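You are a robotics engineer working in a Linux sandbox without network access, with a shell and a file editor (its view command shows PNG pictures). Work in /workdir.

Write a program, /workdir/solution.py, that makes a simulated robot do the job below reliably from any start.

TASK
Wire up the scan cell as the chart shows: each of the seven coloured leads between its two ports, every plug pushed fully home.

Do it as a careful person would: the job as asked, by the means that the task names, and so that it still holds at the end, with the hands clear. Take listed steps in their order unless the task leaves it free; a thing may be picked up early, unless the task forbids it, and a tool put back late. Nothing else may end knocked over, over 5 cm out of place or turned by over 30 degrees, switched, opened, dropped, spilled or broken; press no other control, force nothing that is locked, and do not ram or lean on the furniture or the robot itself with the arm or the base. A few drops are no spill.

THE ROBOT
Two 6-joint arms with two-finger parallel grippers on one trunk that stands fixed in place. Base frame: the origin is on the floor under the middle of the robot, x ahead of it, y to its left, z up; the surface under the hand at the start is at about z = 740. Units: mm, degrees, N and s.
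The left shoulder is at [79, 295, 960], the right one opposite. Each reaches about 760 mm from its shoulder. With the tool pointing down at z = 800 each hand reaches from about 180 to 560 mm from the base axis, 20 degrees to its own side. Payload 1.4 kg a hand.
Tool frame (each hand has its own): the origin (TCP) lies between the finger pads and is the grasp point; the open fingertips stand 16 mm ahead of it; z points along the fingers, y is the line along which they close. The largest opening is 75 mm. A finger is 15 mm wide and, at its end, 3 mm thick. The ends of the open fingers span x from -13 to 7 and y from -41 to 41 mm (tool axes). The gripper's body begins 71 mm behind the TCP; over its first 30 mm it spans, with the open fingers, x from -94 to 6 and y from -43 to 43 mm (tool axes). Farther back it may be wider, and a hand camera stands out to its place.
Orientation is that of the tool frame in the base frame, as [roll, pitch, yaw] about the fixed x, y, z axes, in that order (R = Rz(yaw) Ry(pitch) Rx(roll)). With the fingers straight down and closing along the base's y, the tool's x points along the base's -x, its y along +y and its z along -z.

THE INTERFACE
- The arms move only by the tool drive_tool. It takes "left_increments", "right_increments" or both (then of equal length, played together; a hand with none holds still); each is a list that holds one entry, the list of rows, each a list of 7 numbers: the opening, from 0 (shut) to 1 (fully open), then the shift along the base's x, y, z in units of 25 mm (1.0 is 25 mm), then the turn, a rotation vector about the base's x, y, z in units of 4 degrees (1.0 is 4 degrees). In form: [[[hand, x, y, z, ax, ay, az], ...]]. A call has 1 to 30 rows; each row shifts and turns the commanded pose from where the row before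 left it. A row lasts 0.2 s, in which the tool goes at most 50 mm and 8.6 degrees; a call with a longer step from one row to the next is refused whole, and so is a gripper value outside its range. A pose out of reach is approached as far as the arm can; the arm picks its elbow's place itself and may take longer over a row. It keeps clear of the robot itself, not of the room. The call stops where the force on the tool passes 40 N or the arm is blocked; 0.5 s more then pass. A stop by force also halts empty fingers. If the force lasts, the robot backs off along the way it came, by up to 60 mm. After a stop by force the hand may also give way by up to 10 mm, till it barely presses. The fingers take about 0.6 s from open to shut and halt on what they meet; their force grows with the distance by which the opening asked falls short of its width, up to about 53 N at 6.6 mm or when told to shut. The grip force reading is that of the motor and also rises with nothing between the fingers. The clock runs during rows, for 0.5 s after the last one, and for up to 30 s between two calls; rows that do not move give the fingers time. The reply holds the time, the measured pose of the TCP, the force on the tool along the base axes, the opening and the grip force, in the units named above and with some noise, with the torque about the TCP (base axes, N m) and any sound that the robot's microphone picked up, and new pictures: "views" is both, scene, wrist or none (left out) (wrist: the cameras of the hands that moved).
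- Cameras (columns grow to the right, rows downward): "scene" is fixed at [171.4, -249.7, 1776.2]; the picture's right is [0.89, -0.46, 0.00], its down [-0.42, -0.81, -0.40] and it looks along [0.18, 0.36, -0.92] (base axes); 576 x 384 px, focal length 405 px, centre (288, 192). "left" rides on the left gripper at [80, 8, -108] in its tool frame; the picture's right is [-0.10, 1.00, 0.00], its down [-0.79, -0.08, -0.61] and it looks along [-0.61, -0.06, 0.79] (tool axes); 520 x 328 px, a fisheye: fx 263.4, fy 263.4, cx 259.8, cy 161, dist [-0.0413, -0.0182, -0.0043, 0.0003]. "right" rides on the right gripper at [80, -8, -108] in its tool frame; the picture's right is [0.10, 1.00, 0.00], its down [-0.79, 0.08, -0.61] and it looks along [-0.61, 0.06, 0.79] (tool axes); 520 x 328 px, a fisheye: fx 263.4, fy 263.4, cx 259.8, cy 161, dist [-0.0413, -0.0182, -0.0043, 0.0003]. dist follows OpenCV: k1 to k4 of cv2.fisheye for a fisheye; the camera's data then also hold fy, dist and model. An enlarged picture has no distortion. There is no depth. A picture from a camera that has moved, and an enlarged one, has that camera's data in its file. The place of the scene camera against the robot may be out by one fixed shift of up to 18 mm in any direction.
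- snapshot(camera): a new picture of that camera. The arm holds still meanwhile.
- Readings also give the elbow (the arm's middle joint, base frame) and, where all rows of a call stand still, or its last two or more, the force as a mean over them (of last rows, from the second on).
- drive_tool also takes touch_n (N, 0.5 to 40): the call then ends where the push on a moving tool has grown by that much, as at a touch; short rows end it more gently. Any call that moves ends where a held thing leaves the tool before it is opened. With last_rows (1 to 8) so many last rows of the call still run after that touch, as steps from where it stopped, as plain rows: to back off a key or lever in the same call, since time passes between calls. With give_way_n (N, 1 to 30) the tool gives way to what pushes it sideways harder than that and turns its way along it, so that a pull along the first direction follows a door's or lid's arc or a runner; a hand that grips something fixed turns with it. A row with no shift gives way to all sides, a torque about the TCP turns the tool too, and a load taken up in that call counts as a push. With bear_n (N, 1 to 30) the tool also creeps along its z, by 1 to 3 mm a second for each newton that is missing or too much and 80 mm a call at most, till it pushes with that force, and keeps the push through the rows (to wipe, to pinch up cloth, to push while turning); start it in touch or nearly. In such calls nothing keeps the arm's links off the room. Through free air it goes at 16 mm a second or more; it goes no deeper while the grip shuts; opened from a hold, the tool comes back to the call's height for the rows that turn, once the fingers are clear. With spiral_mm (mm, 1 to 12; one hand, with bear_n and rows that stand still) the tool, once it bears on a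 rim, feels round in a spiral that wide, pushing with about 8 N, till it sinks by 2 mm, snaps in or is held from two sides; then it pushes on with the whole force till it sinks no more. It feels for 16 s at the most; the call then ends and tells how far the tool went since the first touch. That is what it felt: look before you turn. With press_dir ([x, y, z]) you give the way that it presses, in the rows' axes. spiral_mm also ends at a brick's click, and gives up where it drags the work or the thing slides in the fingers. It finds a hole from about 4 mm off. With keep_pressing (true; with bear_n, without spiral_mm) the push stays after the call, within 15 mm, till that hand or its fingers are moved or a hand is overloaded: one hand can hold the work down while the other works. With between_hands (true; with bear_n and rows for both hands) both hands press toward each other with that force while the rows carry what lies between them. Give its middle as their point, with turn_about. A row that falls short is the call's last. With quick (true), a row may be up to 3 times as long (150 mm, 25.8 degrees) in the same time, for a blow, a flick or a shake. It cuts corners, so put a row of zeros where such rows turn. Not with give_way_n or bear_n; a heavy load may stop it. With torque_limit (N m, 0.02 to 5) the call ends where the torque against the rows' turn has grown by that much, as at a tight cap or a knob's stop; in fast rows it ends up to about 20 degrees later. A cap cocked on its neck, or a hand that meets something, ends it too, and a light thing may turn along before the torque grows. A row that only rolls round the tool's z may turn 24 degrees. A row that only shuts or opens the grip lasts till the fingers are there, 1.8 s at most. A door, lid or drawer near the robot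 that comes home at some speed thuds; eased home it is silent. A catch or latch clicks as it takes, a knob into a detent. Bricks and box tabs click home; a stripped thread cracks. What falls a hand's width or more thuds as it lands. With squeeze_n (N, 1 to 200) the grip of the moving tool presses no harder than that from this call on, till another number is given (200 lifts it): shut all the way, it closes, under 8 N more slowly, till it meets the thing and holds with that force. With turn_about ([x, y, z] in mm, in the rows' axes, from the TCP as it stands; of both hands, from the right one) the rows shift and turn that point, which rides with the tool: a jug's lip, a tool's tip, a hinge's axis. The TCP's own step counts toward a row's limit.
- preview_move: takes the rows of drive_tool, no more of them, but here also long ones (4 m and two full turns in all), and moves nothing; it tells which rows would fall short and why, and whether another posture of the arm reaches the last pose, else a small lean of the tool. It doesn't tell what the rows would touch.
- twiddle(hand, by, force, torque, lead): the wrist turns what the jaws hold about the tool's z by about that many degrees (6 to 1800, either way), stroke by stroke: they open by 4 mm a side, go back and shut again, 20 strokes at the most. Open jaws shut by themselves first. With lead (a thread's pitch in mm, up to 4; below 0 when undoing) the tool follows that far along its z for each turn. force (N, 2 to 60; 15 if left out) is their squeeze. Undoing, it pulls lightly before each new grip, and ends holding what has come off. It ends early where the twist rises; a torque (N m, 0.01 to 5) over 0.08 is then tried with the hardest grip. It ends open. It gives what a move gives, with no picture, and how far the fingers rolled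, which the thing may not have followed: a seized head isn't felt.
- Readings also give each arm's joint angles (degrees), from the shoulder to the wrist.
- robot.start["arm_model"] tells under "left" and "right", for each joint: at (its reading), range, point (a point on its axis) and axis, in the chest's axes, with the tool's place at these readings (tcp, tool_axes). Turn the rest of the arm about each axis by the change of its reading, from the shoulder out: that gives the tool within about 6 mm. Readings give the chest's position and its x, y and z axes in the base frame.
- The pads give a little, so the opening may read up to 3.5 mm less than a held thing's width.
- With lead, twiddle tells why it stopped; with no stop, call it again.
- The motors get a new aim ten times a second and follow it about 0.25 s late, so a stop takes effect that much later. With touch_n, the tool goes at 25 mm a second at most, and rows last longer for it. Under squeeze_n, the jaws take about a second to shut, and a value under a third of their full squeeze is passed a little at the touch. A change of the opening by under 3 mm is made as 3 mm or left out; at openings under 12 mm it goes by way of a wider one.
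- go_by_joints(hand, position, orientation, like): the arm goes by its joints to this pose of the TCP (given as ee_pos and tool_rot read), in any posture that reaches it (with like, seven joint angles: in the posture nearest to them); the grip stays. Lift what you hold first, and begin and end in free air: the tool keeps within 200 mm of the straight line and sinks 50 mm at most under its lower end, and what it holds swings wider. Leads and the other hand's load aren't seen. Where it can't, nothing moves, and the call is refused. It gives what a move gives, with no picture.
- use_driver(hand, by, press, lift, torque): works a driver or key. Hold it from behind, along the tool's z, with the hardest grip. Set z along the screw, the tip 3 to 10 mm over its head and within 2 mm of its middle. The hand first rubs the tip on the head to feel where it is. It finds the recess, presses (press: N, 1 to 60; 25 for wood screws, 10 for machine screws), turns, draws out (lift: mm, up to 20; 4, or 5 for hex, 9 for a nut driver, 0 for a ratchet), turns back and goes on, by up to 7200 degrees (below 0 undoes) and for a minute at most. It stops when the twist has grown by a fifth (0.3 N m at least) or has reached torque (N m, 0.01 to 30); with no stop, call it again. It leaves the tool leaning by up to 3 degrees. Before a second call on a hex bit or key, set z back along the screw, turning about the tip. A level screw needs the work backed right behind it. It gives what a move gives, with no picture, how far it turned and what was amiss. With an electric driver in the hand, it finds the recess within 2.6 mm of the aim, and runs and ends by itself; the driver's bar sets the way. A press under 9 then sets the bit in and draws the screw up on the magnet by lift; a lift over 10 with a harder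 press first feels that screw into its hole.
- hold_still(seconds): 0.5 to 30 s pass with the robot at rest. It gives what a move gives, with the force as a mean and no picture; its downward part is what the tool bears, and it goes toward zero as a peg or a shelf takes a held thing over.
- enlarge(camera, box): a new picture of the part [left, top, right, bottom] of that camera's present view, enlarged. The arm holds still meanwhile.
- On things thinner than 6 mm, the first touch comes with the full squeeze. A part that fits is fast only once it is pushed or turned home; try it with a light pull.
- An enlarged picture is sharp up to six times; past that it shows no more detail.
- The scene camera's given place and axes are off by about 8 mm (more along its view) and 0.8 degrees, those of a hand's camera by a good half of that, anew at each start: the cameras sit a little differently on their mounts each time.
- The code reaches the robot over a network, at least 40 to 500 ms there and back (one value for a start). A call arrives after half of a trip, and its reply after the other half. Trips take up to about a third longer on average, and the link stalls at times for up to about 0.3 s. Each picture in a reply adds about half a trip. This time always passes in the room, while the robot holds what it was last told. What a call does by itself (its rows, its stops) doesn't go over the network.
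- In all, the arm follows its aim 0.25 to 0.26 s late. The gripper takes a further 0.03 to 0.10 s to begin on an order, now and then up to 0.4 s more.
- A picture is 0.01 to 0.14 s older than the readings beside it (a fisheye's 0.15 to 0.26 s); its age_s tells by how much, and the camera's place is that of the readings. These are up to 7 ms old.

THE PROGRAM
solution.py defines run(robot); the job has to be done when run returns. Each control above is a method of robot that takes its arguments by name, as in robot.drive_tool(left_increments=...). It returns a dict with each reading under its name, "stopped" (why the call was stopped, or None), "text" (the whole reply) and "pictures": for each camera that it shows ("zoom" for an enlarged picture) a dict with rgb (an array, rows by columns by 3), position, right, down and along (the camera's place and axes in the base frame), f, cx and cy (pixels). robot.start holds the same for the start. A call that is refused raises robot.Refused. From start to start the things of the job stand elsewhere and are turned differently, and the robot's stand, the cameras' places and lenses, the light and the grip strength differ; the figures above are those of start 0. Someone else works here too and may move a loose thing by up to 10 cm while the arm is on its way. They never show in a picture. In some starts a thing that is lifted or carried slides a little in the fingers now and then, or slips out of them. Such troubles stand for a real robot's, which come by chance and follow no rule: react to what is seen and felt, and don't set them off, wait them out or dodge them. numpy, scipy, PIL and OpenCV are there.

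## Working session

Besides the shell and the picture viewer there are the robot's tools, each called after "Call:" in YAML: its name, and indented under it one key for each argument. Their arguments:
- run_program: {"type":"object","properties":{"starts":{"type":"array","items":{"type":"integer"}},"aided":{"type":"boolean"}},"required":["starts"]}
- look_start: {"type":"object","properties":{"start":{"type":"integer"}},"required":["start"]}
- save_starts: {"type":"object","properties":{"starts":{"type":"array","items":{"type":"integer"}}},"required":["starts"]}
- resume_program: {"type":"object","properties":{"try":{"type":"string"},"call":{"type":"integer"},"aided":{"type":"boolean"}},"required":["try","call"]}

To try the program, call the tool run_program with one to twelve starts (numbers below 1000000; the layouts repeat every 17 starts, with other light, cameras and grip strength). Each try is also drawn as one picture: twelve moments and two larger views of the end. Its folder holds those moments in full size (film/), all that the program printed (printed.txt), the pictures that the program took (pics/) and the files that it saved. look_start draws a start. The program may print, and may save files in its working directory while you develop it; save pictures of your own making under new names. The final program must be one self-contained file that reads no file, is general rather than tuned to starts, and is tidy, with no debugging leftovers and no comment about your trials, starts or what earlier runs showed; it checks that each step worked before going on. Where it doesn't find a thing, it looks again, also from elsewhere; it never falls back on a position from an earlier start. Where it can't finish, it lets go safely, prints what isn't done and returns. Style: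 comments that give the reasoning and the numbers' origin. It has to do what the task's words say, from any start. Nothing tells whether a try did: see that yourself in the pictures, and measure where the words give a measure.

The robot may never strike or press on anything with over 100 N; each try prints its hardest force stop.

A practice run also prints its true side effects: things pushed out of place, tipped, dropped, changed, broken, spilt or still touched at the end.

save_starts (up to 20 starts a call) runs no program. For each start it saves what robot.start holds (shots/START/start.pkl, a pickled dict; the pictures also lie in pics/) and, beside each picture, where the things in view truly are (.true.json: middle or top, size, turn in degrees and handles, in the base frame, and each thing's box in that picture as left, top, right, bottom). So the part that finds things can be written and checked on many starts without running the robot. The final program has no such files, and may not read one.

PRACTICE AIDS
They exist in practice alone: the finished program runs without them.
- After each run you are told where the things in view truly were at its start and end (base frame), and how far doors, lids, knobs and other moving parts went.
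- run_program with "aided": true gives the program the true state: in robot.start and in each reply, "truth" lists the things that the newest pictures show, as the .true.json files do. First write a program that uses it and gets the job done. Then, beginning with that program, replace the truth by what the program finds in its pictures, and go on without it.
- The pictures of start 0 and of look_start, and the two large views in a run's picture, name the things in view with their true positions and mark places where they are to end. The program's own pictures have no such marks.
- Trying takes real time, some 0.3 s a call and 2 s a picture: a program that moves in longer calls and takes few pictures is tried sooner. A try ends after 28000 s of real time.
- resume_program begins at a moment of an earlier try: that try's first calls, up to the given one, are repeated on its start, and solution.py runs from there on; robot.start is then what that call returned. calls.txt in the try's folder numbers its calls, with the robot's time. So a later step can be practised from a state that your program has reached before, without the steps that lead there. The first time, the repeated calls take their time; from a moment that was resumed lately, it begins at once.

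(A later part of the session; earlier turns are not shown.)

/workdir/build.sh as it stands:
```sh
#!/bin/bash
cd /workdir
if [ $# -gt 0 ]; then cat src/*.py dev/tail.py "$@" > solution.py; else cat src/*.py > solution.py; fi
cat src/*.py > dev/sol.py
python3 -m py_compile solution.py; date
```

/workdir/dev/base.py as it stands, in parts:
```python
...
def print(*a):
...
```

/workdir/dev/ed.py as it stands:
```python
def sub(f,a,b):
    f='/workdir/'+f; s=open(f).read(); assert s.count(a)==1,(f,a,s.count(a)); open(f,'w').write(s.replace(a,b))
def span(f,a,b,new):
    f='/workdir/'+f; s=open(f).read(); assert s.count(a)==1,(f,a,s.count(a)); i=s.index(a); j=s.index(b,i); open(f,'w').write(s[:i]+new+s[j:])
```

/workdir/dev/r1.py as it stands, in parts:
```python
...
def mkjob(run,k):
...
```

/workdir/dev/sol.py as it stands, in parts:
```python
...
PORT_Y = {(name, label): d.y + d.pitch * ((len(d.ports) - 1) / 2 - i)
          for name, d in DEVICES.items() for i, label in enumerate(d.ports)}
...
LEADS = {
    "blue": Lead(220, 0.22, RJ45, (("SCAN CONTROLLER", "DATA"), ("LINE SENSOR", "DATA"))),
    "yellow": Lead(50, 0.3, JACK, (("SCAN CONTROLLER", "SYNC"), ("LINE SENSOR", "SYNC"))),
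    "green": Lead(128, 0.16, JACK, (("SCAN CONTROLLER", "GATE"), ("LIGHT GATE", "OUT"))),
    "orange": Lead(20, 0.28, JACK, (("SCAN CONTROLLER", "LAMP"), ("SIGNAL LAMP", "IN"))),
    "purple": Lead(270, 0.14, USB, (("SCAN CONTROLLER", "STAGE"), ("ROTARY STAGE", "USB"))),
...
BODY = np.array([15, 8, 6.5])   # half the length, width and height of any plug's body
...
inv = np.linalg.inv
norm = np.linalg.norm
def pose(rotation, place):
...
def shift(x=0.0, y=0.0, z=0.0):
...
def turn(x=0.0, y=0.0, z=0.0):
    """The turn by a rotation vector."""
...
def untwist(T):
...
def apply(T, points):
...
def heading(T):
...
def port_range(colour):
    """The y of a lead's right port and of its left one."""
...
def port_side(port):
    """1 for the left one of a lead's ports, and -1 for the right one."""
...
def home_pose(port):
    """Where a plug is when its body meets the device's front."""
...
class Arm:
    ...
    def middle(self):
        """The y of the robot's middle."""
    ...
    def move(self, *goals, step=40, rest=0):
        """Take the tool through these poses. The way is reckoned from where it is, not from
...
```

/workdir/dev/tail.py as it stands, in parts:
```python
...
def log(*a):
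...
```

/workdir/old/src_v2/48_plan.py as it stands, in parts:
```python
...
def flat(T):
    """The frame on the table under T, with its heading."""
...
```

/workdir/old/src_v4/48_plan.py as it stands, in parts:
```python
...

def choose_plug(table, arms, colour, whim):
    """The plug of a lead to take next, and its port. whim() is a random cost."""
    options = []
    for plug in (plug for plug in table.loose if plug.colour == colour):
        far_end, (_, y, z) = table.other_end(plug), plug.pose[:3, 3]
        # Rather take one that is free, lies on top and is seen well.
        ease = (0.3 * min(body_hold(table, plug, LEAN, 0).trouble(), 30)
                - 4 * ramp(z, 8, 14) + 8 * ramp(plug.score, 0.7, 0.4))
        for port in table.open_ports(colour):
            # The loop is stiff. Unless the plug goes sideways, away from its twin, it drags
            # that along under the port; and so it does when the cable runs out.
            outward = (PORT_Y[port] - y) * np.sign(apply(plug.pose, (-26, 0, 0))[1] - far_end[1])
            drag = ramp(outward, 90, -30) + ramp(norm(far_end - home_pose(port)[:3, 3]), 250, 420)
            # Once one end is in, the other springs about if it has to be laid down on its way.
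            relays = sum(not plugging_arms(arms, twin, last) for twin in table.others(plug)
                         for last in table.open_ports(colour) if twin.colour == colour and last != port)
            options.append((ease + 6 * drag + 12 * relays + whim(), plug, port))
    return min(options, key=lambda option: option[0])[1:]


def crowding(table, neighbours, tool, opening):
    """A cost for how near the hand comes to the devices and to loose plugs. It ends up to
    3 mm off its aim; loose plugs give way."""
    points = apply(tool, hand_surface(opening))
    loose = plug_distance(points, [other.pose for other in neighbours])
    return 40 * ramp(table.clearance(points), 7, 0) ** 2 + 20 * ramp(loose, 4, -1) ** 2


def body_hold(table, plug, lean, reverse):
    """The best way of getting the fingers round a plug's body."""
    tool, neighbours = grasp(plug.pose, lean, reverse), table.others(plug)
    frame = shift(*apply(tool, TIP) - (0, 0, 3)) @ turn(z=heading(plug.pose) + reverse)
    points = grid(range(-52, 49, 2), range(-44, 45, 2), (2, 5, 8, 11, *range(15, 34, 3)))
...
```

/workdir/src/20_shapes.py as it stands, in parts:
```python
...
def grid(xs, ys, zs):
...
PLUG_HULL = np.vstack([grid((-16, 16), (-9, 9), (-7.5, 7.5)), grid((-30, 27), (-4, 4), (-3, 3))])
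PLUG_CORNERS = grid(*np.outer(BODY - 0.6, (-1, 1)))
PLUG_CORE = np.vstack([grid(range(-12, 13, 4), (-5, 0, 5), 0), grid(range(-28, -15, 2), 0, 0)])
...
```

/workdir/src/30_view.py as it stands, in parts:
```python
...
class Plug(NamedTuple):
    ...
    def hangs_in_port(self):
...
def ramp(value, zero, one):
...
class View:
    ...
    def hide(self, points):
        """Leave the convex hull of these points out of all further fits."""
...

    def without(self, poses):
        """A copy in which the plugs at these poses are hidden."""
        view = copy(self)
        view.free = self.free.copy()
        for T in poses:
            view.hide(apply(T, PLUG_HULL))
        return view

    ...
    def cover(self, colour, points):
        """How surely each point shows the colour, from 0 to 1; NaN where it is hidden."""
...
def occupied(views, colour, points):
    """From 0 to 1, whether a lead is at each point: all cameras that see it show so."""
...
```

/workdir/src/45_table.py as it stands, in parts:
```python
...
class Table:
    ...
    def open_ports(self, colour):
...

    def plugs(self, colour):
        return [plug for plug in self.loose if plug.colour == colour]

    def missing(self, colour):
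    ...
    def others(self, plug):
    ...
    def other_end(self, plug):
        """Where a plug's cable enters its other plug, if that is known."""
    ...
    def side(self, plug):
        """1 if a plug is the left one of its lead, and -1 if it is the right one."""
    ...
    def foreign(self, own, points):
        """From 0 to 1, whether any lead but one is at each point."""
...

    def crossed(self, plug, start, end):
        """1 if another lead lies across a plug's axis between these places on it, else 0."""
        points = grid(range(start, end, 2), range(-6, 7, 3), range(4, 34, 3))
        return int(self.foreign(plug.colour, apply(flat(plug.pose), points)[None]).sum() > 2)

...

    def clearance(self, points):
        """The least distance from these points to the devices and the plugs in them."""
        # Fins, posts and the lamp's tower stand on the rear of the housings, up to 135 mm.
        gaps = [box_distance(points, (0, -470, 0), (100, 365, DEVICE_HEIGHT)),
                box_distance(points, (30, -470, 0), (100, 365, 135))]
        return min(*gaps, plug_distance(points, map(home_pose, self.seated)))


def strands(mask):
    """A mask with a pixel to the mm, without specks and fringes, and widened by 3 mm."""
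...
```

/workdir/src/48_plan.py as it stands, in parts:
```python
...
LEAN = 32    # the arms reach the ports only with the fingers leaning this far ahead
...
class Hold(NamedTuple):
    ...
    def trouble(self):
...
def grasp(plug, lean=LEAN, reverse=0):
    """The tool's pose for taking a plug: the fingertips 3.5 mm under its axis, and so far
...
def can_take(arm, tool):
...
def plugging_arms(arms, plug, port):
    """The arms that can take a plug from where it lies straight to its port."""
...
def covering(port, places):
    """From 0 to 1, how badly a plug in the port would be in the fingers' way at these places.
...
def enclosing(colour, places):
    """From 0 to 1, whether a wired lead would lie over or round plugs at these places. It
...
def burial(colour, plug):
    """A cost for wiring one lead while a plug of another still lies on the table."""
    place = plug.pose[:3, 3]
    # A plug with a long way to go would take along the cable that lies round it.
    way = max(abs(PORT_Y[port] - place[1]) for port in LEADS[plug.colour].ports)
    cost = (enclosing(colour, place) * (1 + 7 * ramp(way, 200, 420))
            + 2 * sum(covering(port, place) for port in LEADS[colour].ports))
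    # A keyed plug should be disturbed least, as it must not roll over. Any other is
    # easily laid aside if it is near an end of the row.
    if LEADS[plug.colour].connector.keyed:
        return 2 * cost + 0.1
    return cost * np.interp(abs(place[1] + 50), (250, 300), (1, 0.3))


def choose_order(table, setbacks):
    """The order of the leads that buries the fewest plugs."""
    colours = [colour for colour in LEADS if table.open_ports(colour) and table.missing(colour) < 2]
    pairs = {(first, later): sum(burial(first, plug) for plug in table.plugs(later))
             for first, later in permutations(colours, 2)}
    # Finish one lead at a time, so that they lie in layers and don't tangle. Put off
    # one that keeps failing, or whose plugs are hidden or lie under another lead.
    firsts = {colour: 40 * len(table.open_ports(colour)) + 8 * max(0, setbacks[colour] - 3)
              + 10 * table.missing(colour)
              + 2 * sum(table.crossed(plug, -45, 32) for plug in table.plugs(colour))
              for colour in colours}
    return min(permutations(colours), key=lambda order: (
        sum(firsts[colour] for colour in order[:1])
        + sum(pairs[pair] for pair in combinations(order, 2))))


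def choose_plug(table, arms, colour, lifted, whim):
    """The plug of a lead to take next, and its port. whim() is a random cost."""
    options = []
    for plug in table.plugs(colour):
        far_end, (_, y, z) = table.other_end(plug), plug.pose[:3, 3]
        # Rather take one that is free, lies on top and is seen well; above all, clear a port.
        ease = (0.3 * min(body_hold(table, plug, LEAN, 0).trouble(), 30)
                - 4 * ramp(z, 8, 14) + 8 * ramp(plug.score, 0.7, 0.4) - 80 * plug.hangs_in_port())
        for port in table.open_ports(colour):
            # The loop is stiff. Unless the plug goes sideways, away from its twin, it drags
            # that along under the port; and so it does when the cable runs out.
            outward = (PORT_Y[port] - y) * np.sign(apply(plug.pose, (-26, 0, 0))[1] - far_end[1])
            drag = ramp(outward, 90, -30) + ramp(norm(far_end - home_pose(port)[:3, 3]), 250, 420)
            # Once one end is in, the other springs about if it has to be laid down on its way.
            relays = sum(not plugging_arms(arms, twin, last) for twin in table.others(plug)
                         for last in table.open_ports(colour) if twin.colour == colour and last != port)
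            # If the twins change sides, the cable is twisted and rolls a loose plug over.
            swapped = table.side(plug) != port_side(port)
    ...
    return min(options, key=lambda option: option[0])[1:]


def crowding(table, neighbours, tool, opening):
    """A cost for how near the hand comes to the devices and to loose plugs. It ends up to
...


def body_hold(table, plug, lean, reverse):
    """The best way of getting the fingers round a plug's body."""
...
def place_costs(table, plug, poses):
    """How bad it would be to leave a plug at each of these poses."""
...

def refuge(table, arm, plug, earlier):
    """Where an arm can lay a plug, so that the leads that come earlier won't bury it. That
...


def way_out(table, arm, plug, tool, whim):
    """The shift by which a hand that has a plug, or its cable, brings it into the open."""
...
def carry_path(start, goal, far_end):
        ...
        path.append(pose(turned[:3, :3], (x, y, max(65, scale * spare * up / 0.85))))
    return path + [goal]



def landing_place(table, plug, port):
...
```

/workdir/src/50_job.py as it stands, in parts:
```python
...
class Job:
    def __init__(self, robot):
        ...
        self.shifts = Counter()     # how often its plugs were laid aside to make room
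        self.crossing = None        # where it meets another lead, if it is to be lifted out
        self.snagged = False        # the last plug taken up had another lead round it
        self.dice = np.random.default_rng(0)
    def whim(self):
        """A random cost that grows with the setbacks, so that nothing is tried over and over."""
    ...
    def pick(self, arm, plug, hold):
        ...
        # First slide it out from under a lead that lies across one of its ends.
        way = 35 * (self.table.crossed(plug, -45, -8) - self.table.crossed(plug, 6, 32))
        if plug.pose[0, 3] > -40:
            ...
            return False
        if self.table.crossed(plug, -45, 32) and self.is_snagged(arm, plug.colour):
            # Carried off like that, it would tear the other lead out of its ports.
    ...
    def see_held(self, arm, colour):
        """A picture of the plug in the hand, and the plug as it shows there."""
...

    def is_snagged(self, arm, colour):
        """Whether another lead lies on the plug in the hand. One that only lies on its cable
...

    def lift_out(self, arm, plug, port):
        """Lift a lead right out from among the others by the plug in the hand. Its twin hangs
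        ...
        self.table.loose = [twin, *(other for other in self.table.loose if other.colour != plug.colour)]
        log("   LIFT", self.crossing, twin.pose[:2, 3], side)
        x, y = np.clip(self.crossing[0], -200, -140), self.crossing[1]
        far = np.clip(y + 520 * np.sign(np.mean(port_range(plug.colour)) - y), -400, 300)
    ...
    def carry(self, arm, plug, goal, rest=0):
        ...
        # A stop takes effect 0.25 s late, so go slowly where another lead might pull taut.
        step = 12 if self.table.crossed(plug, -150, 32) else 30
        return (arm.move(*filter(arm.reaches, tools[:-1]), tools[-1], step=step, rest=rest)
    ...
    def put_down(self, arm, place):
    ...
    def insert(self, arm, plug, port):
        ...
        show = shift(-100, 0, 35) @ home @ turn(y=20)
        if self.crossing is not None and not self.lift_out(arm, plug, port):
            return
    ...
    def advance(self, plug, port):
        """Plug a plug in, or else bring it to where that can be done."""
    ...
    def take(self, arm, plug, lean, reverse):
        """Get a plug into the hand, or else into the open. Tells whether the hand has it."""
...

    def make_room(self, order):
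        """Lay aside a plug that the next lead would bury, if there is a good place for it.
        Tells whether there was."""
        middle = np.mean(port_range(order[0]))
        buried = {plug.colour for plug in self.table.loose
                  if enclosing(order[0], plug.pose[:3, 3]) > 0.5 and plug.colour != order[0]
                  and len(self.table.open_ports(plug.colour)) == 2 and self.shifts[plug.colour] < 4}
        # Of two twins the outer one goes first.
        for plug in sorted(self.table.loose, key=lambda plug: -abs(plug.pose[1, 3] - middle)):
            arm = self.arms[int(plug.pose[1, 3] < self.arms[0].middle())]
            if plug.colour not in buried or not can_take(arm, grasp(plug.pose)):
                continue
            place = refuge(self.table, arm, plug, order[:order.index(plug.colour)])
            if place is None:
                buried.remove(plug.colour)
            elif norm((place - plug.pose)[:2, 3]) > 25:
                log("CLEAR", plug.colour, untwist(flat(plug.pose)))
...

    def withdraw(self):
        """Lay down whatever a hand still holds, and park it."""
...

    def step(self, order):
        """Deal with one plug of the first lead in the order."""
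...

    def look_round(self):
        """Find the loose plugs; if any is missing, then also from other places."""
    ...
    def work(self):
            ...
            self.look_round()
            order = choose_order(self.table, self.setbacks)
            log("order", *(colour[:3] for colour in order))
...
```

```bash
cd /workdir/dev; cat > e1.py <<'E'
from ed import *
f='src/20_shapes.py'
sub(f,'''PLUG_CORNERS =''','''NOSE_HULL = grid((14, 31), (-8, 8), (-7, 5))
PLUG_CORNERS =''')
f='src/30_view.py'
sub(f,'''    def without(self, poses):''','''    def without(self, poses, hull=PLUG_HULL):''')
sub(f,'''view.hide(apply(T, PLUG_HULL))''','''view.hide(apply(T, hull))''')
f='src/45_table.py'
sub(f,'''    def plugs(self, colour):''','''    def wired(self):
        return {colour for colour in LEADS if not self.open_ports(colour)}

    def plugs(self, colour):''')
span(f,'''    def crossed(self''','''    def clearance''','''    def across(self, plug, start=-45, end=32):
        """The other leads that lie across a plug's axis between these places on it."""
        # The metal nose is as dark as the black lead, so look beside it.
        views = [view.without([plug.pose], NOSE_HULL) for view in self.views]
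        points = grid(range(start, end, 2), range(-6, 7, 3), range(4, 34, 3))
        points[points[:, 0] > BODY[0], 1] *= 2
        points = apply(flat(plug.pose), points)[None]
        return {colour for colour in LEADS
                if colour != plug.colour and occupied(views, colour, points).sum() > 2}

    def crossing(self, plug, colours):
        """Where a plug's lead meets any of these others, if it does."""
        plane = grid(range(-340, -45), plug.pose[1, 3] + np.arange(-400, 400), 4).reshape(295, 800, 3)
        # Shadows may look like the black lead: keep to where its length lets a lead lie.
        possible = sum(norm(plane - end, axis=2) for end in (plug.pose[:3, 3], self.other_end(plug))) < 470
        places = []
        for view in self.views:
            own, *others = (strands(view.cover(colour, plane) > 0.7)
                            for colour in (plug.colour, *set(colours) - {plug.colour}))
            places.extend(plane[possible & own & np.any(others, 0)])
        return np.mean(places, 0) if places else None

''')
f='src/48_plan.py'
sub(f,'''def choose_order(table, setbacks):''','''def choose_order(table, failures):''')
span(f,'''    # Finish one lead at a time''','''    return min(permutations''','''    # Finish one lead at a time, so that they lie in layers and don't tangle. Put off
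    # one that keeps failing, or whose plugs are hidden or lie under a loose lead.
    firsts = {colour: 40 * len(table.open_ports(colour)) + 8 * max(0, failures(colour) - 3)
              + 10 * table.missing(colour)
              + sum(2 for plug in table.plugs(colour) if table.across(plug) - table.wired())
              for colour in colours}
''')
span(f,'''def choose_plug(''','''def crowding(''','''def choose_plug(table, arms, colour, whim):
    """The plug of a lead to take next, its port, and whether the whole lead is to be lifted
    by it on the way. whim() is a random cost."""
    plugs, ports = table.plugs(colour), table.open_ports(colour)
    if len(ports) == 1:
        return plugs[0], ports[0], False
    keyed = LEADS[colour].connector.keyed
    # Only a plain loop that touches no other lead is sure not to hang in anything.
    plain = (len(plugs) == 2 and all(abs(heading(plug.pose)) < 50 for plug in plugs)
             and table.crossing(plugs[0], LEADS) is None)
    options = []
    for plug, (port, last) in product(plugs, (ports, ports[::-1])):
        far_end, (_, y, z) = table.other_end(plug), plug.pose[:3, 3]
        # Rather take one that is free, lies on top, is seen well and needs no second arm;
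        # above all, clear a port. If the twins change sides, the cable curls and rolls them.
        cost = (0.3 * min(body_hold(table, plug, LEAN, 0).trouble(), 30) + 5 * bool(table.across(plug))
                - 4 * ramp(z, 8, 14) + 8 * ramp(plug.score, 0.7, 0.4)
                + 12 * (not plugging_arms(arms, plug, port)) - 80 * plug.hangs_in_port()
                + (30 if keyed else 10) * (table.side(plug) != port_side(port)) + whim())
        options.append((cost + (10 if keyed else 4), plug, port, True))   # the twin may land on its side
        if plain and table.side(plug) == port_side(port):
            # The loop is stiff. Unless the plug goes sideways, away from its twin, it drags
            # that along under the port; and so it does when the cable runs out.
            drag = (ramp((PORT_Y[port] - y) * port_side(port), 90, -30)
                    + ramp(norm(far_end - home_pose(port)[:3, 3]), 250, 420))
            # Once one end is in, the other springs about if it has to be laid down on its way.
            relay = not plugging_arms(arms, plugs[plug is plugs[0]], last)
            options.append((cost + 6 * drag + 24 * relay, plug, port, False))
    return min(options, key=lambda option: option[0])[1:]


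''')
span(f,'''def refuge(''','''def way_out(''','''def refuges(table, plug, earlier):
    """Places to lay a plug at, so that the leads that come earlier won't bury it, and their costs."""
    start = plug.pose[:3, 3]
    # It goes away from its twin and across no other lead, since either would tangle them.
    spots = grid(range(-170, -69, 20), start[1] + table.side(plug) * np.arange(0, 220, 10), BODY[2])
    ways = np.linspace(start, spots, 80, axis=1) - (0, 0, 3)
    # It swings about the bend of its lead, and springs back a little.
    bend = apply(flat(plug.pose), (-240, 0, 0))
    yaws = np.clip(np.degrees(np.arctan2(*(spots - bend).T[1::-1])), -25, 25)
    poses = np.array([shift(*spot) @ turn(z=yaw) for spot, yaw in zip(spots, yaws)])
    return poses, (place_costs(table, plug, poses) + 30 * table.foreign(plug.colour, ways).max(1)
                   + 0.03 * norm(spots - start, axis=1) + 0.1 * np.abs(norm(spots - bend, axis=1) - 240)
                   + sum(weight * enclosing(colour, spots - (0, way * table.side(plug), 0))
                         for colour in earlier for way, weight in ((0, 30), (30, 6))))


def choose_shift(table, arms, order, colours):
    """A lead can be drawn out from under wired ones as long as one of its plugs is free. If
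    the first in the order would put an end to that for one of these colours, give the arm,
    the plug to be laid aside and the place for it."""
    for colour in colours:
        plugs, earlier = table.plugs(colour), order[:order.index(colour)]
        buried = np.array([[enclosing(first, plug.pose[:3, 3]) > 0.5 for plug in plugs] for first in earlier])
        # Moved about under a wired lead, it could knot itself round that.
        if (len(plugs) < 2 or not buried[0].any() or not buried.any(0).all()
                or table.crossing(plugs[0], table.wired()) is not None):
            continue
        options = [(cost, plug, place) for plug in plugs
                   for place, cost in zip(*refuges(table, plug, earlier)) if cost < 18]
        for _, plug, place in sorted(options, key=lambda option: option[0]):
            arm = arms[int(place[1, 3] < arms[0].middle())]
            if can_take(arm, grasp(plug.pose)) and can_take(arm, shift(15) @ grasp(place)):
                return arm, plug, place
    return None


''')
sub(f,'''    return path + [goal]


''','''    return path + [goal]

''')
f='src/50_job.py'
sub(f,'''        self.crossing = None        # where it meets another lead, if it is to be lifted out
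''','''        self.finished = set()       # leads that were wired, but may have been torn out since
        self.lift = None            # the place above which the lead in work is to be lifted
''')
sub(f,'''35 * (self.table.crossed(plug, -45, -8) - self.table.crossed(plug, 6, 32))''','''35 * (bool(self.table.across(plug, end=-8)) - bool(self.table.across(plug, start=6)))''')
sub(f,'''if self.table.crossed(plug, -45, 32) and self.is_snagged(arm, plug.colour):''','''if self.is_snagged(arm, plug.colour, self.table.across(plug)):''')
span(f,'''    def is_snagged(''','''    def lift_out''','''    def is_snagged(self, arm, colour, others):
        """Whether one of these other leads lies on the plug in the hand. One that only lies
        on its cable slides off when the hand rises."""
        if not others:
            return False
        view, plug = self.see_held(arm, colour)
        points = apply(plug.pose, grid(range(-22, 9, 2), range(-5, 6, 2), 4))[None]
        hidden = np.max([occupied([view], other, points) for other in others], 0)
        log("   snag", plug.score, np.mean(hidden * (occupied([view], colour, points) == 0)))
        return np.mean(hidden * (occupied([view], colour, points) == 0)) > 0.1 + 0.02 * self.whim()

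''')
sub(f,'''log("   LIFT", self.crossing,''','''log("   LIFT", self.lift,''')
sub(f,'''np.clip(self.crossing[0], -200, -140), self.crossing[1]''','''np.clip(self.lift[0], -200, -140), self.lift[1]''')
sub(f,'''self.table.crossed(plug, -150, 32)''','''self.table.across(plug, start=-150)''')
sub(f,'''if self.crossing is not None and not self.lift_out''','''if self.lift is not None and not self.lift_out''')
span(f,'''    def make_room(''','''    def withdraw''','''    def make_room(self, order):
        """Lay aside a plug that the next lead would bury, if need be. Tells whether it tried."""
        choice = choose_shift(self.table, self.arms, order,
                              [colour for colour in order[1:] if self.shifts[colour] < 3])
        if choice is None:
            return False
        arm, plug, place = choice
        log("CLEAR", plug.colour, untwist(flat(plug.pose)))
        log("   to", untwist(place)[[0, 1, 5]])
        self.colour, self.table.loose = plug.colour, self.table.others(plug)
        self.shifts[plug.colour] += 1
        if self.take(arm, plug, LEAN, 0) and arm.move(shift(z=35) @ place @ inv(self.held), step=20):
            self.put_down(arm, place)
        return True

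''')
span(f,'''    def step(self, order)''','''    def look_round''','''    def is_stuck(self, colour):
        """Whether the second plug of a lead can't be had, or can't get to its port."""
        if self.table.missing(colour) or self.setbacks[colour] >= 4:
            return True
        # If two loops hang in each other and their ports lie far apart, neither is long
        # enough, and each tears the other out.
        low, high = port_range(colour)
        rivals = [other for other in self.table.wired()
                  if port_range(other)[0] > high + 50 or port_range(other)[1] < low - 50]
        return colour in self.finished and self.table.crossing(self.table.plugs(colour)[0], rivals) is not None

    def step(self, order):
        """Deal with one plug of the first lead in the order."""
        table, colour = self.table, order[0]
        self.finished |= table.wired()
        seated = [port for port in LEADS[colour].ports if port in table.seated]
        if not seated and self.make_room(order):
            return
        self.colour, self.lift = colour, None
        if seated and self.is_stuck(colour):
            # Unplug the first one and lift the lead by it. If that has not helped once, the
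            # other end is tied to something, and may do better in this port.
            plug, lifted = Plug(colour, home_pose(seated[0]), 1.0), True
            port = (seated + table.open_ports(colour))[self.restarts[colour] % 2]
            table.seated.remove(seated[0])
            self.finished.discard(colour)
            self.restarts[colour] += 1
            self.setbacks[colour] = 0
            log("RESTART")
        else:
            plug, port, lifted = choose_plug(table, self.arms, colour, self.whim)
        if lifted:
            self.lift = table.crossing(plug, LEADS)
            if self.lift is None:
                self.lift = apply(flat(plug.pose), (-150, 0, 0))
        log("CHOSE", plug.colour, untwist(flat(plug.pose)), port)
        table.loose = table.others(plug)
        self.setbacks[colour] += 1
        self.advance(plug, port)

''')
sub(f,'''choose_order(self.table, self.setbacks)''','''choose_order(self.table, lambda colour: self.setbacks[colour] + 3 * self.restarts[colour])''')
E
python3 e1.py; cd ..; bash build.sh dev/none.py; cd dev; cat > r3.py <<'E'
from r1 import *
import time
out=[]
sol.log=lambda *a: out.append(' '.join(str(np.round(x).astype(int)) if isinstance(x,np.ndarray) else str(x).strip() for x in a))
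for arg in sys.argv[1:]:
  run,ks=arg.split(':')
  for k in ks.split(','):
    job=mkjob(run,k); job.take=lambda *a:False; job.tow=lambda *a:out.append('tow'); out.clear(); t=time.time()
    order=choose_order(job.table,lambda c:0); job.step(order)
    print(run[9:],k,''.join(c[:2]+' ' for c in order),'|',' | '.join(out),'| lift',None if job.lift is None else job.lift.round(),'%.1fs'%(time.time()-t))
E
python3 r3.py 018_start3:0,1,2,4,6,8,10,13 018_start6:0,1,2,10,12,16,19 018_start7:0,2,4,6,8,19 018_start9:0,2,5,9,12,14,22,25 018_start11:0,2,4,5,7,11 018_start14:0,4,8,14
```

```text
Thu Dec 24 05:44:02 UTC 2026
3 0 bl ye re pu or gr bl  | CLEAR green [-112  293    0    0    0    1] | to [-130  373   21] | lift None 0.4s
3 1 bl ye re pu or gr bl  | CHOSE blue [-65 152   0   0   0  34] ('SCAN CONTROLLER', 'DATA') | DIRECT left 32 0 True | lift [-229.   63.    4.] 1.2s
3 2 bl ye re pu or gr bl  | CHOSE blue [-65 152   0   0   0  34] ('SCAN CONTROLLER', 'DATA') | DIRECT left 32 0 True | lift [-223.   64.    4.] 1.1s
3 4 ye re pu or gr bl  | CHOSE yellow [ -82 -145    0    0    0  -36] ('LINE SENSOR', 'SYNC') | DIRECT left 32 0 True | lift [-239.  -61.    4.] 1.0s
3 6 pu bl re or gr  | CHOSE purple [-133 -378    0    0    0  -19] ('SCAN CONTROLLER', 'STAGE') | DIRECT right 32 0 True | lift [-286. -300.    4.] 1.1s
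3 8 bl re or gr  | CHOSE black [-113 -259    0    0    0  -51] ('POWER SUPPLY', 'B') | DIRECT right 32 0 True | lift [-130. -231.    4.] 0.8s
3 10 bl re or gr  | CHOSE black [-165 -401    0    0    0  -62] ('POWER SUPPLY', 'B') | DIRECT right 32 0 True | lift [-153. -229.    4.] 0.7s
3 13 or gr bl  | CHOSE orange [-118   45    0    0    0    2] ('SIGNAL LAMP', 'IN') | DIRECT right 32 0 True | lift None 0.8s
6 0 bl ye re pu or gr bl  | CLEAR green [-118  279    0    0    0   17] | to [-150  339   25] | lift None 0.4s
6 1 bl ye re pu or gr bl  | CHOSE blue [-62 168   0   0   0 -12] ('LINE SENSOR', 'DATA') | DIRECT left 32 0 True | lift [-236.  199.    4.] 1.2s
6 2 bl ye re pu or gr bl  | CHOSE blue [-68 173   0   0   0 -18] ('LINE SENSOR', 'DATA') | DIRECT left 32 0 True | lift [-262.  205.    4.] 1.1s
6 10 bl ye re pu or gr bl  | CHOSE blue [-171   39    0    0    0  -23] ('SCAN CONTROLLER', 'DATA') | DIRECT left 32 0 True | lift [-257.  185.    4.] 1.1s
6 12 re bl pu or gr bl  | CLEAR black [-157 -248    0    0    0   26] | to [-170 -348    1] | lift None 0.5s
6 16 or bl pu gr bl  | CHOSE orange [-85  41   0   0   0   8] ('SCAN CONTROLLER', 'LAMP') | DIRECT left 32 0 True | lift [-160.   36.    4.] 1.1s
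6 19 bl pu gr bl  | CHOSE blue [-177   59    0    0    0  -17] ('SCAN CONTROLLER', 'DATA') | DIRECT left 32 0 True | lift [-265.  211.    4.] 1.0s
7 0 ye pu bl re or bl gr  | CLEAR orange [-58  47   0   0   0 -10] | to [-110   17  -21] | lift None 0.4s
7 2 gr bl ye pu bl re or  | CHOSE green [-60 184   0   0   0   1] ('LIGHT GATE', 'OUT') | DIRECT left 32 0 True | lift [-155.  197.    4.] 1.0s
7 4 bl ye pu bl re or gr  | CHOSE blue [-174  180    0    0    0   19] ('LINE SENSOR', 'DATA') | DIRECT left 32 0 True | lift [-289.  121.    4.] 1.1s
7 6 ye pu bl re or gr  | CHOSE yellow [-102 -113    0    0    0  -32] ('LINE SENSOR', 'SYNC') | DIRECT left 32 0 True | lift [-242.  -48.    4.] 1.1s
7 8 pu bl re or gr  | CLEAR black [ -87 -255    0    0    0   -7] | to [-110 -315  -23] | lift None 0.4s
7 19 gr  | CHOSE green [-184  234    0    0    0  -14] ('SCAN CONTROLLER', 'GATE') | DIRECT left 32 0 True | lift [-197.  240.    4.] 0.7s
9 0 ye pu bl re or bl gr  | CLEAR orange [-103   79    0    0    0   21] | to [-90 -41  -8] | lift None 0.4s
9 2 ye pu bl re or bl gr  | CLEAR orange [-103   79    0    0    0   21] | to [-90 -41  -8] | lift None 0.3s
9 5 bl ye pu bl re or gr  | CHOSE blue [-113  225    0    0    0   20] ('LINE SENSOR', 'DATA') | DIRECT left 32 0 True | lift None 0.8s
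9 9 ye pu bl re or gr  | CHOSE yellow [ -74 -169    0    0    0   28] ('LINE SENSOR', 'SYNC') | DIRECT left 32 0 True | lift [-177. -210.    4.] 1.0s
9 12 pu bl re or gr  | CHOSE purple [-115 -389    0    0    0    2] ('ROTARY STAGE', 'USB') | DIRECT right 32 0 True | lift [-264. -394.    0.] 1.0s
9 14 pu bl re or gr  | CHOSE purple [-125 -386    0    0    0    1] ('ROTARY STAGE', 'USB') | DIRECT right 32 0 True | lift [-275. -389.    0.] 0.9s
9 22 re or gr  | CHOSE red [-168  -53    0    0    0  -40] ('SCAN CONTROLLER', 'POWER') | DIRECT left 32 0 True | lift [-278.   42.    4.] 0.9s
9 25 gr or  | CHOSE green [-87 402   0   0   0  18] ('SCAN CONTROLLER', 'GATE') | DIRECT left 32 0 True | lift [-230.  357.    0.] 1.0s
11 0 bl ye pu bl re or gr  | CLEAR green [-59 297   0   0   0   2] | to [-90 407  25] | lift None 0.4s
11 2 bl ye pu bl re or gr  | CHOSE blue [-69 139   0   0   0  26] ('SCAN CONTROLLER', 'DATA') | DIRECT left 32 0 True | lift [-195.  102.    4.] 0.9s
11 4 ye pu bl re or gr  | CHOSE yellow [-137 -147    0    0    0   17] ('SCAN CONTROLLER', 'SYNC') | DIRECT right 32 0 True | lift [-135.  -99.    4.] 1.0s
11 5 ye pu bl re or gr  | CHOSE yellow [-137 -148    0    0    0   17] ('SCAN CONTROLLER', 'SYNC') | DIRECT right 32 0 True | lift [-136.  -99.    4.] 0.8s
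11 7 pu bl re or gr  | CLEAR red [-60 -95   0   0   0  12] | to [-90 -15  25] | lift None 0.3s
11 11 pu bl re or gr  | CHOSE purple [-112 -337    0    0    0  -38] ('SCAN CONTROLLER', 'STAGE') | DIRECT right 32 0 True | lift [-209. -289.    4.] 0.8s
14 0 bl ye pu bl re or gr  | CLEAR orange [-50  47   0   0   0  19] | to [-90   7  11] | lift None 0.3s
14 4 bl ye pu bl re or gr  | CHOSE blue [-74 175   0   0   0 -33] ('LINE SENSOR', 'DATA') | DIRECT left 32 0 True | lift None 0.7s
14 8 re pu or gr bl  | CLEAR black [ -74 -328    0    0    0   -2] | to [-110 -458  -25] | lift None 0.4s
14 14 pu gr bl  | CHOSE purple [-150 -336    0    0    0  -21] ('SCAN CONTROLLER', 'STAGE') | DIRECT right 32 0 True | lift [-219. -326.    4.] 0.9s
```

```bash
cd /workdir/dev; cat > e2.py <<'E'
from ed import *
f='src/48_plan.py'
span(f,'''    # A plug with a long way to go''','''    # A keyed plug should be''','''    cost = enclosing(colour, place) + 2 * sum(covering(port, place) for port in LEADS[colour].ports)
''')
E
python3 e2.py; cd ..; bash build.sh dev/none.py; cd dev; sed -i "s/c\[:2\]+' '/c[:3]+' '/" r3.py; python3 r3.py 016_start{0,2,8}:0 015_start1:0 018_start{3,6,7,9,11,12,14}:0 018_start3:4 018_start7:2,6,8 018_start9:9,12 018_start14:6,8 018_start12:4,6 018_start11:4,7; ls ../runs | tr '\n' ' '
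```

```text
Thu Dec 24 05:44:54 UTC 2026
0 0 blu yel pur bla red ora gre  | CLEAR green [-45 351   0   0   0 -19] | to [-90 391 -11] | lift None 0.4s
2 0 blu yel pur bla red ora gre  | CLEAR green [-83 334   0   0   0 -19] | to [-90 384  -7] | lift None 0.4s
8 0 bla blu yel red pur ora gre  | CLEAR purple [-156 -377    0    0    0   27] | to [-130 -487    0] | lift None 0.4s
1 0 ora blu gre yel pur bla red  | CLEAR yellow [ -99 -178    0    0    0   14] | to [-130 -208    8] | lift None 0.4s
3 0 blu yel pur bla red ora gre  | CLEAR green [-112  293    0    0    0    1] | to [-130  373   21] | lift None 0.4s
6 0 ora blu gre yel pur bla red  | CLEAR yellow [-133 -165    0    0    0   -4] | to [-130 -295  -25] | lift None 0.4s
7 0 ora blu gre yel pur bla red  | CLEAR yellow [-125 -149    0    0    0  -28] | to [-170 -179  -25] | lift None 0.4s
9 0 blu yel pur bla red ora gre  | CLEAR orange [-103   79    0    0    0   21] | to [-90 -41  -8] | lift None 0.4s
11 0 blu yel pur bla red ora gre  | CLEAR green [-59 297   0   0   0   2] | to [-90 407  25] | lift None 0.4s
12 0 blu yel pur bla red ora gre  | CLEAR green [-66 304   0   0   0   9] | to [-90 384  25] | lift None 0.4s
14 0 ora blu gre yel pur bla red  | CLEAR yellow [-160 -152    0    0    0  -10] | to [-170 -212  -24] | lift None 0.4s
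3 4 yel pur bla red ora gre  | CHOSE yellow [ -82 -145    0    0    0  -36] ('LINE SENSOR', 'SYNC') | DIRECT left 32 0 True | lift [-239.  -61.    4.] 1.3s
7 2 gre blu yel pur bla red ora  | CHOSE green [-60 184   0   0   0   1] ('LIGHT GATE', 'OUT') | DIRECT left 32 0 True | lift [-155.  197.    4.] 1.3s
7 6 yel pur bla red ora gre  | CHOSE yellow [-102 -113    0    0    0  -32] ('LINE SENSOR', 'SYNC') | DIRECT left 32 0 True | lift [-242.  -48.    4.] 1.1s
7 8 pur bla red ora gre  | CLEAR black [ -87 -255    0    0    0   -7] | to [-110 -315  -23] | lift None 0.4s
9 9 yel pur bla red ora gre  | CHOSE yellow [ -74 -169    0    0    0   28] ('LINE SENSOR', 'SYNC') | DIRECT left 32 0 True | lift [-177. -210.    4.] 1.0s
9 12 pur bla red ora gre  | CHOSE purple [-115 -389    0    0    0    2] ('ROTARY STAGE', 'USB') | DIRECT right 32 0 True | lift [-264. -394.    0.] 1.0s
14 6 yel pur bla red ora gre  | CHOSE yellow [-152 -111    0    0    0  -11] ('LINE SENSOR', 'SYNC') | DIRECT left 32 0 True | lift [-196. -107.    4.] 1.0s
14 8 pur bla red ora gre  | CLEAR red [ -57 -160    0    0    0  -15] | to [-170 -260  -25] | lift None 0.4s
12 4 pur yel bla red ora gre  | CLEAR black [ -46 -176    0    0    0  -20] | to [-150 -296  -25] | lift None 0.7s
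12 6 pur bla red ora gre  | CLEAR black [ -46 -176    0    0    0  -20] | to [-150 -296  -25] | lift None 0.4s
11 4 ora yel pur gre bla red  | CLEAR yellow [-137 -147    0    0    0   17] | to [ -90 -287  -14] | lift None 0.4s
11 7 pur bla red ora gre  | CLEAR red [-60 -95   0   0   0  12] | to [-90 -15  25] | lift None 0.5s
002_start0 003_start0 003_start1 004_start0 005_start0 006_start0 007_start0 008_start0 009_start0 010_start104 010_start106 010_start109 010_start113 011_start0 011_start109 011_start113 012_start1 012_start10 012_start12 012_start13 012_start14 012_start15 012_start2 012_start3 012_start5 012_start6 012_start8 012_start9 013_start0 013_start1 013_start2 013_start3 014_start0 015_start0 015_start1 015_start12 015_start2 015_start3 015_start6 016_start0 016_start12 016_start2 016_start3 016_start6 016_start8 017_start12 017_start14 017_start3 017_start6 017_start7 017_start9 018_start11 018_start12 018_start14 018_start3 018_start6 018_start7 018_start9 
```

```bash
cd /workdir/dev; cat > e2.py <<'E'
from ed import *
f='src/48_plan.py'
sub(f,'''    cost = enclosing(colour, place) + 2 * sum(covering(port, place) for port in LEADS[colour].ports)
''','''    # A plug with a long way to go pulls the harder at a cable that lies round it.
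    way = max(abs(PORT_Y[port] - place[1]) for port in LEADS[plug.colour].ports)
    cost = (enclosing(colour, place) * (1 + 4 * ramp(way, 200, 420))
            + 2 * sum(covering(port, place) for port in LEADS[colour].ports))
''')
E
python3 e2.py; cd ..; bash build.sh dev/none.py; cd dev; python3 r3.py 016_start{0,2,8}:0 015_start1:0 018_start{3,6,7,9,11,12,14}:0 018_start12:4 018_start11:4
```

```text
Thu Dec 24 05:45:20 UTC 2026
0 0 blu yel red pur ora gre bla  | CLEAR green [-45 351   0   0   0 -19] | to [-90 391 -11] | lift None 0.4s
2 0 blu yel red pur ora gre bla  | CLEAR green [-83 334   0   0   0 -19] | to [-90 384  -7] | lift None 0.4s
8 0 blu yel red pur bla ora gre  | CLEAR green [-141  291    0    0    0   25] | to [-170  331   25] | lift None 0.4s
1 0 blu yel pur bla red ora gre  | CLEAR orange [-70  89   0   0   0  12] | to [-170   89   21] | lift None 0.4s
3 0 blu yel red pur ora gre bla  | CLEAR green [-112  293    0    0    0    1] | to [-130  373   21] | lift None 0.4s
6 0 blu yel red pur ora gre bla  | CLEAR green [-118  279    0    0    0   17] | to [-150  339   25] | lift None 0.4s
7 0 yel pur bla red ora blu gre  | CLEAR orange [-58  47   0   0   0 -10] | to [-110   17  -21] | lift None 0.4s
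9 0 yel pur bla red ora blu gre  | CLEAR orange [-103   79    0    0    0   21] | to [-90 -41  -8] | lift None 0.4s
11 0 blu yel pur bla red ora gre  | CLEAR green [-59 297   0   0   0   2] | to [-90 407  25] | lift None 0.4s
12 0 blu yel pur bla red ora gre  | CLEAR green [-66 304   0   0   0   9] | to [-90 384  25] | lift None 0.4s
14 0 blu yel pur bla red ora gre  | CLEAR orange [-50  47   0   0   0  19] | to [-90   7  11] | lift None 0.4s
12 4 yel pur bla red ora gre  | CHOSE yellow [-123 -156    0    0    0  -28] ('LINE SENSOR', 'SYNC') | DIRECT left 32 0 True | lift [-214. -124.    4.] 1.0s
11 4 yel pur bla red ora gre  | CHOSE yellow [-137 -147    0    0    0   17] ('SCAN CONTROLLER', 'SYNC') | DIRECT right 32 0 True | lift [-135.  -99.    4.] 1.2s
```

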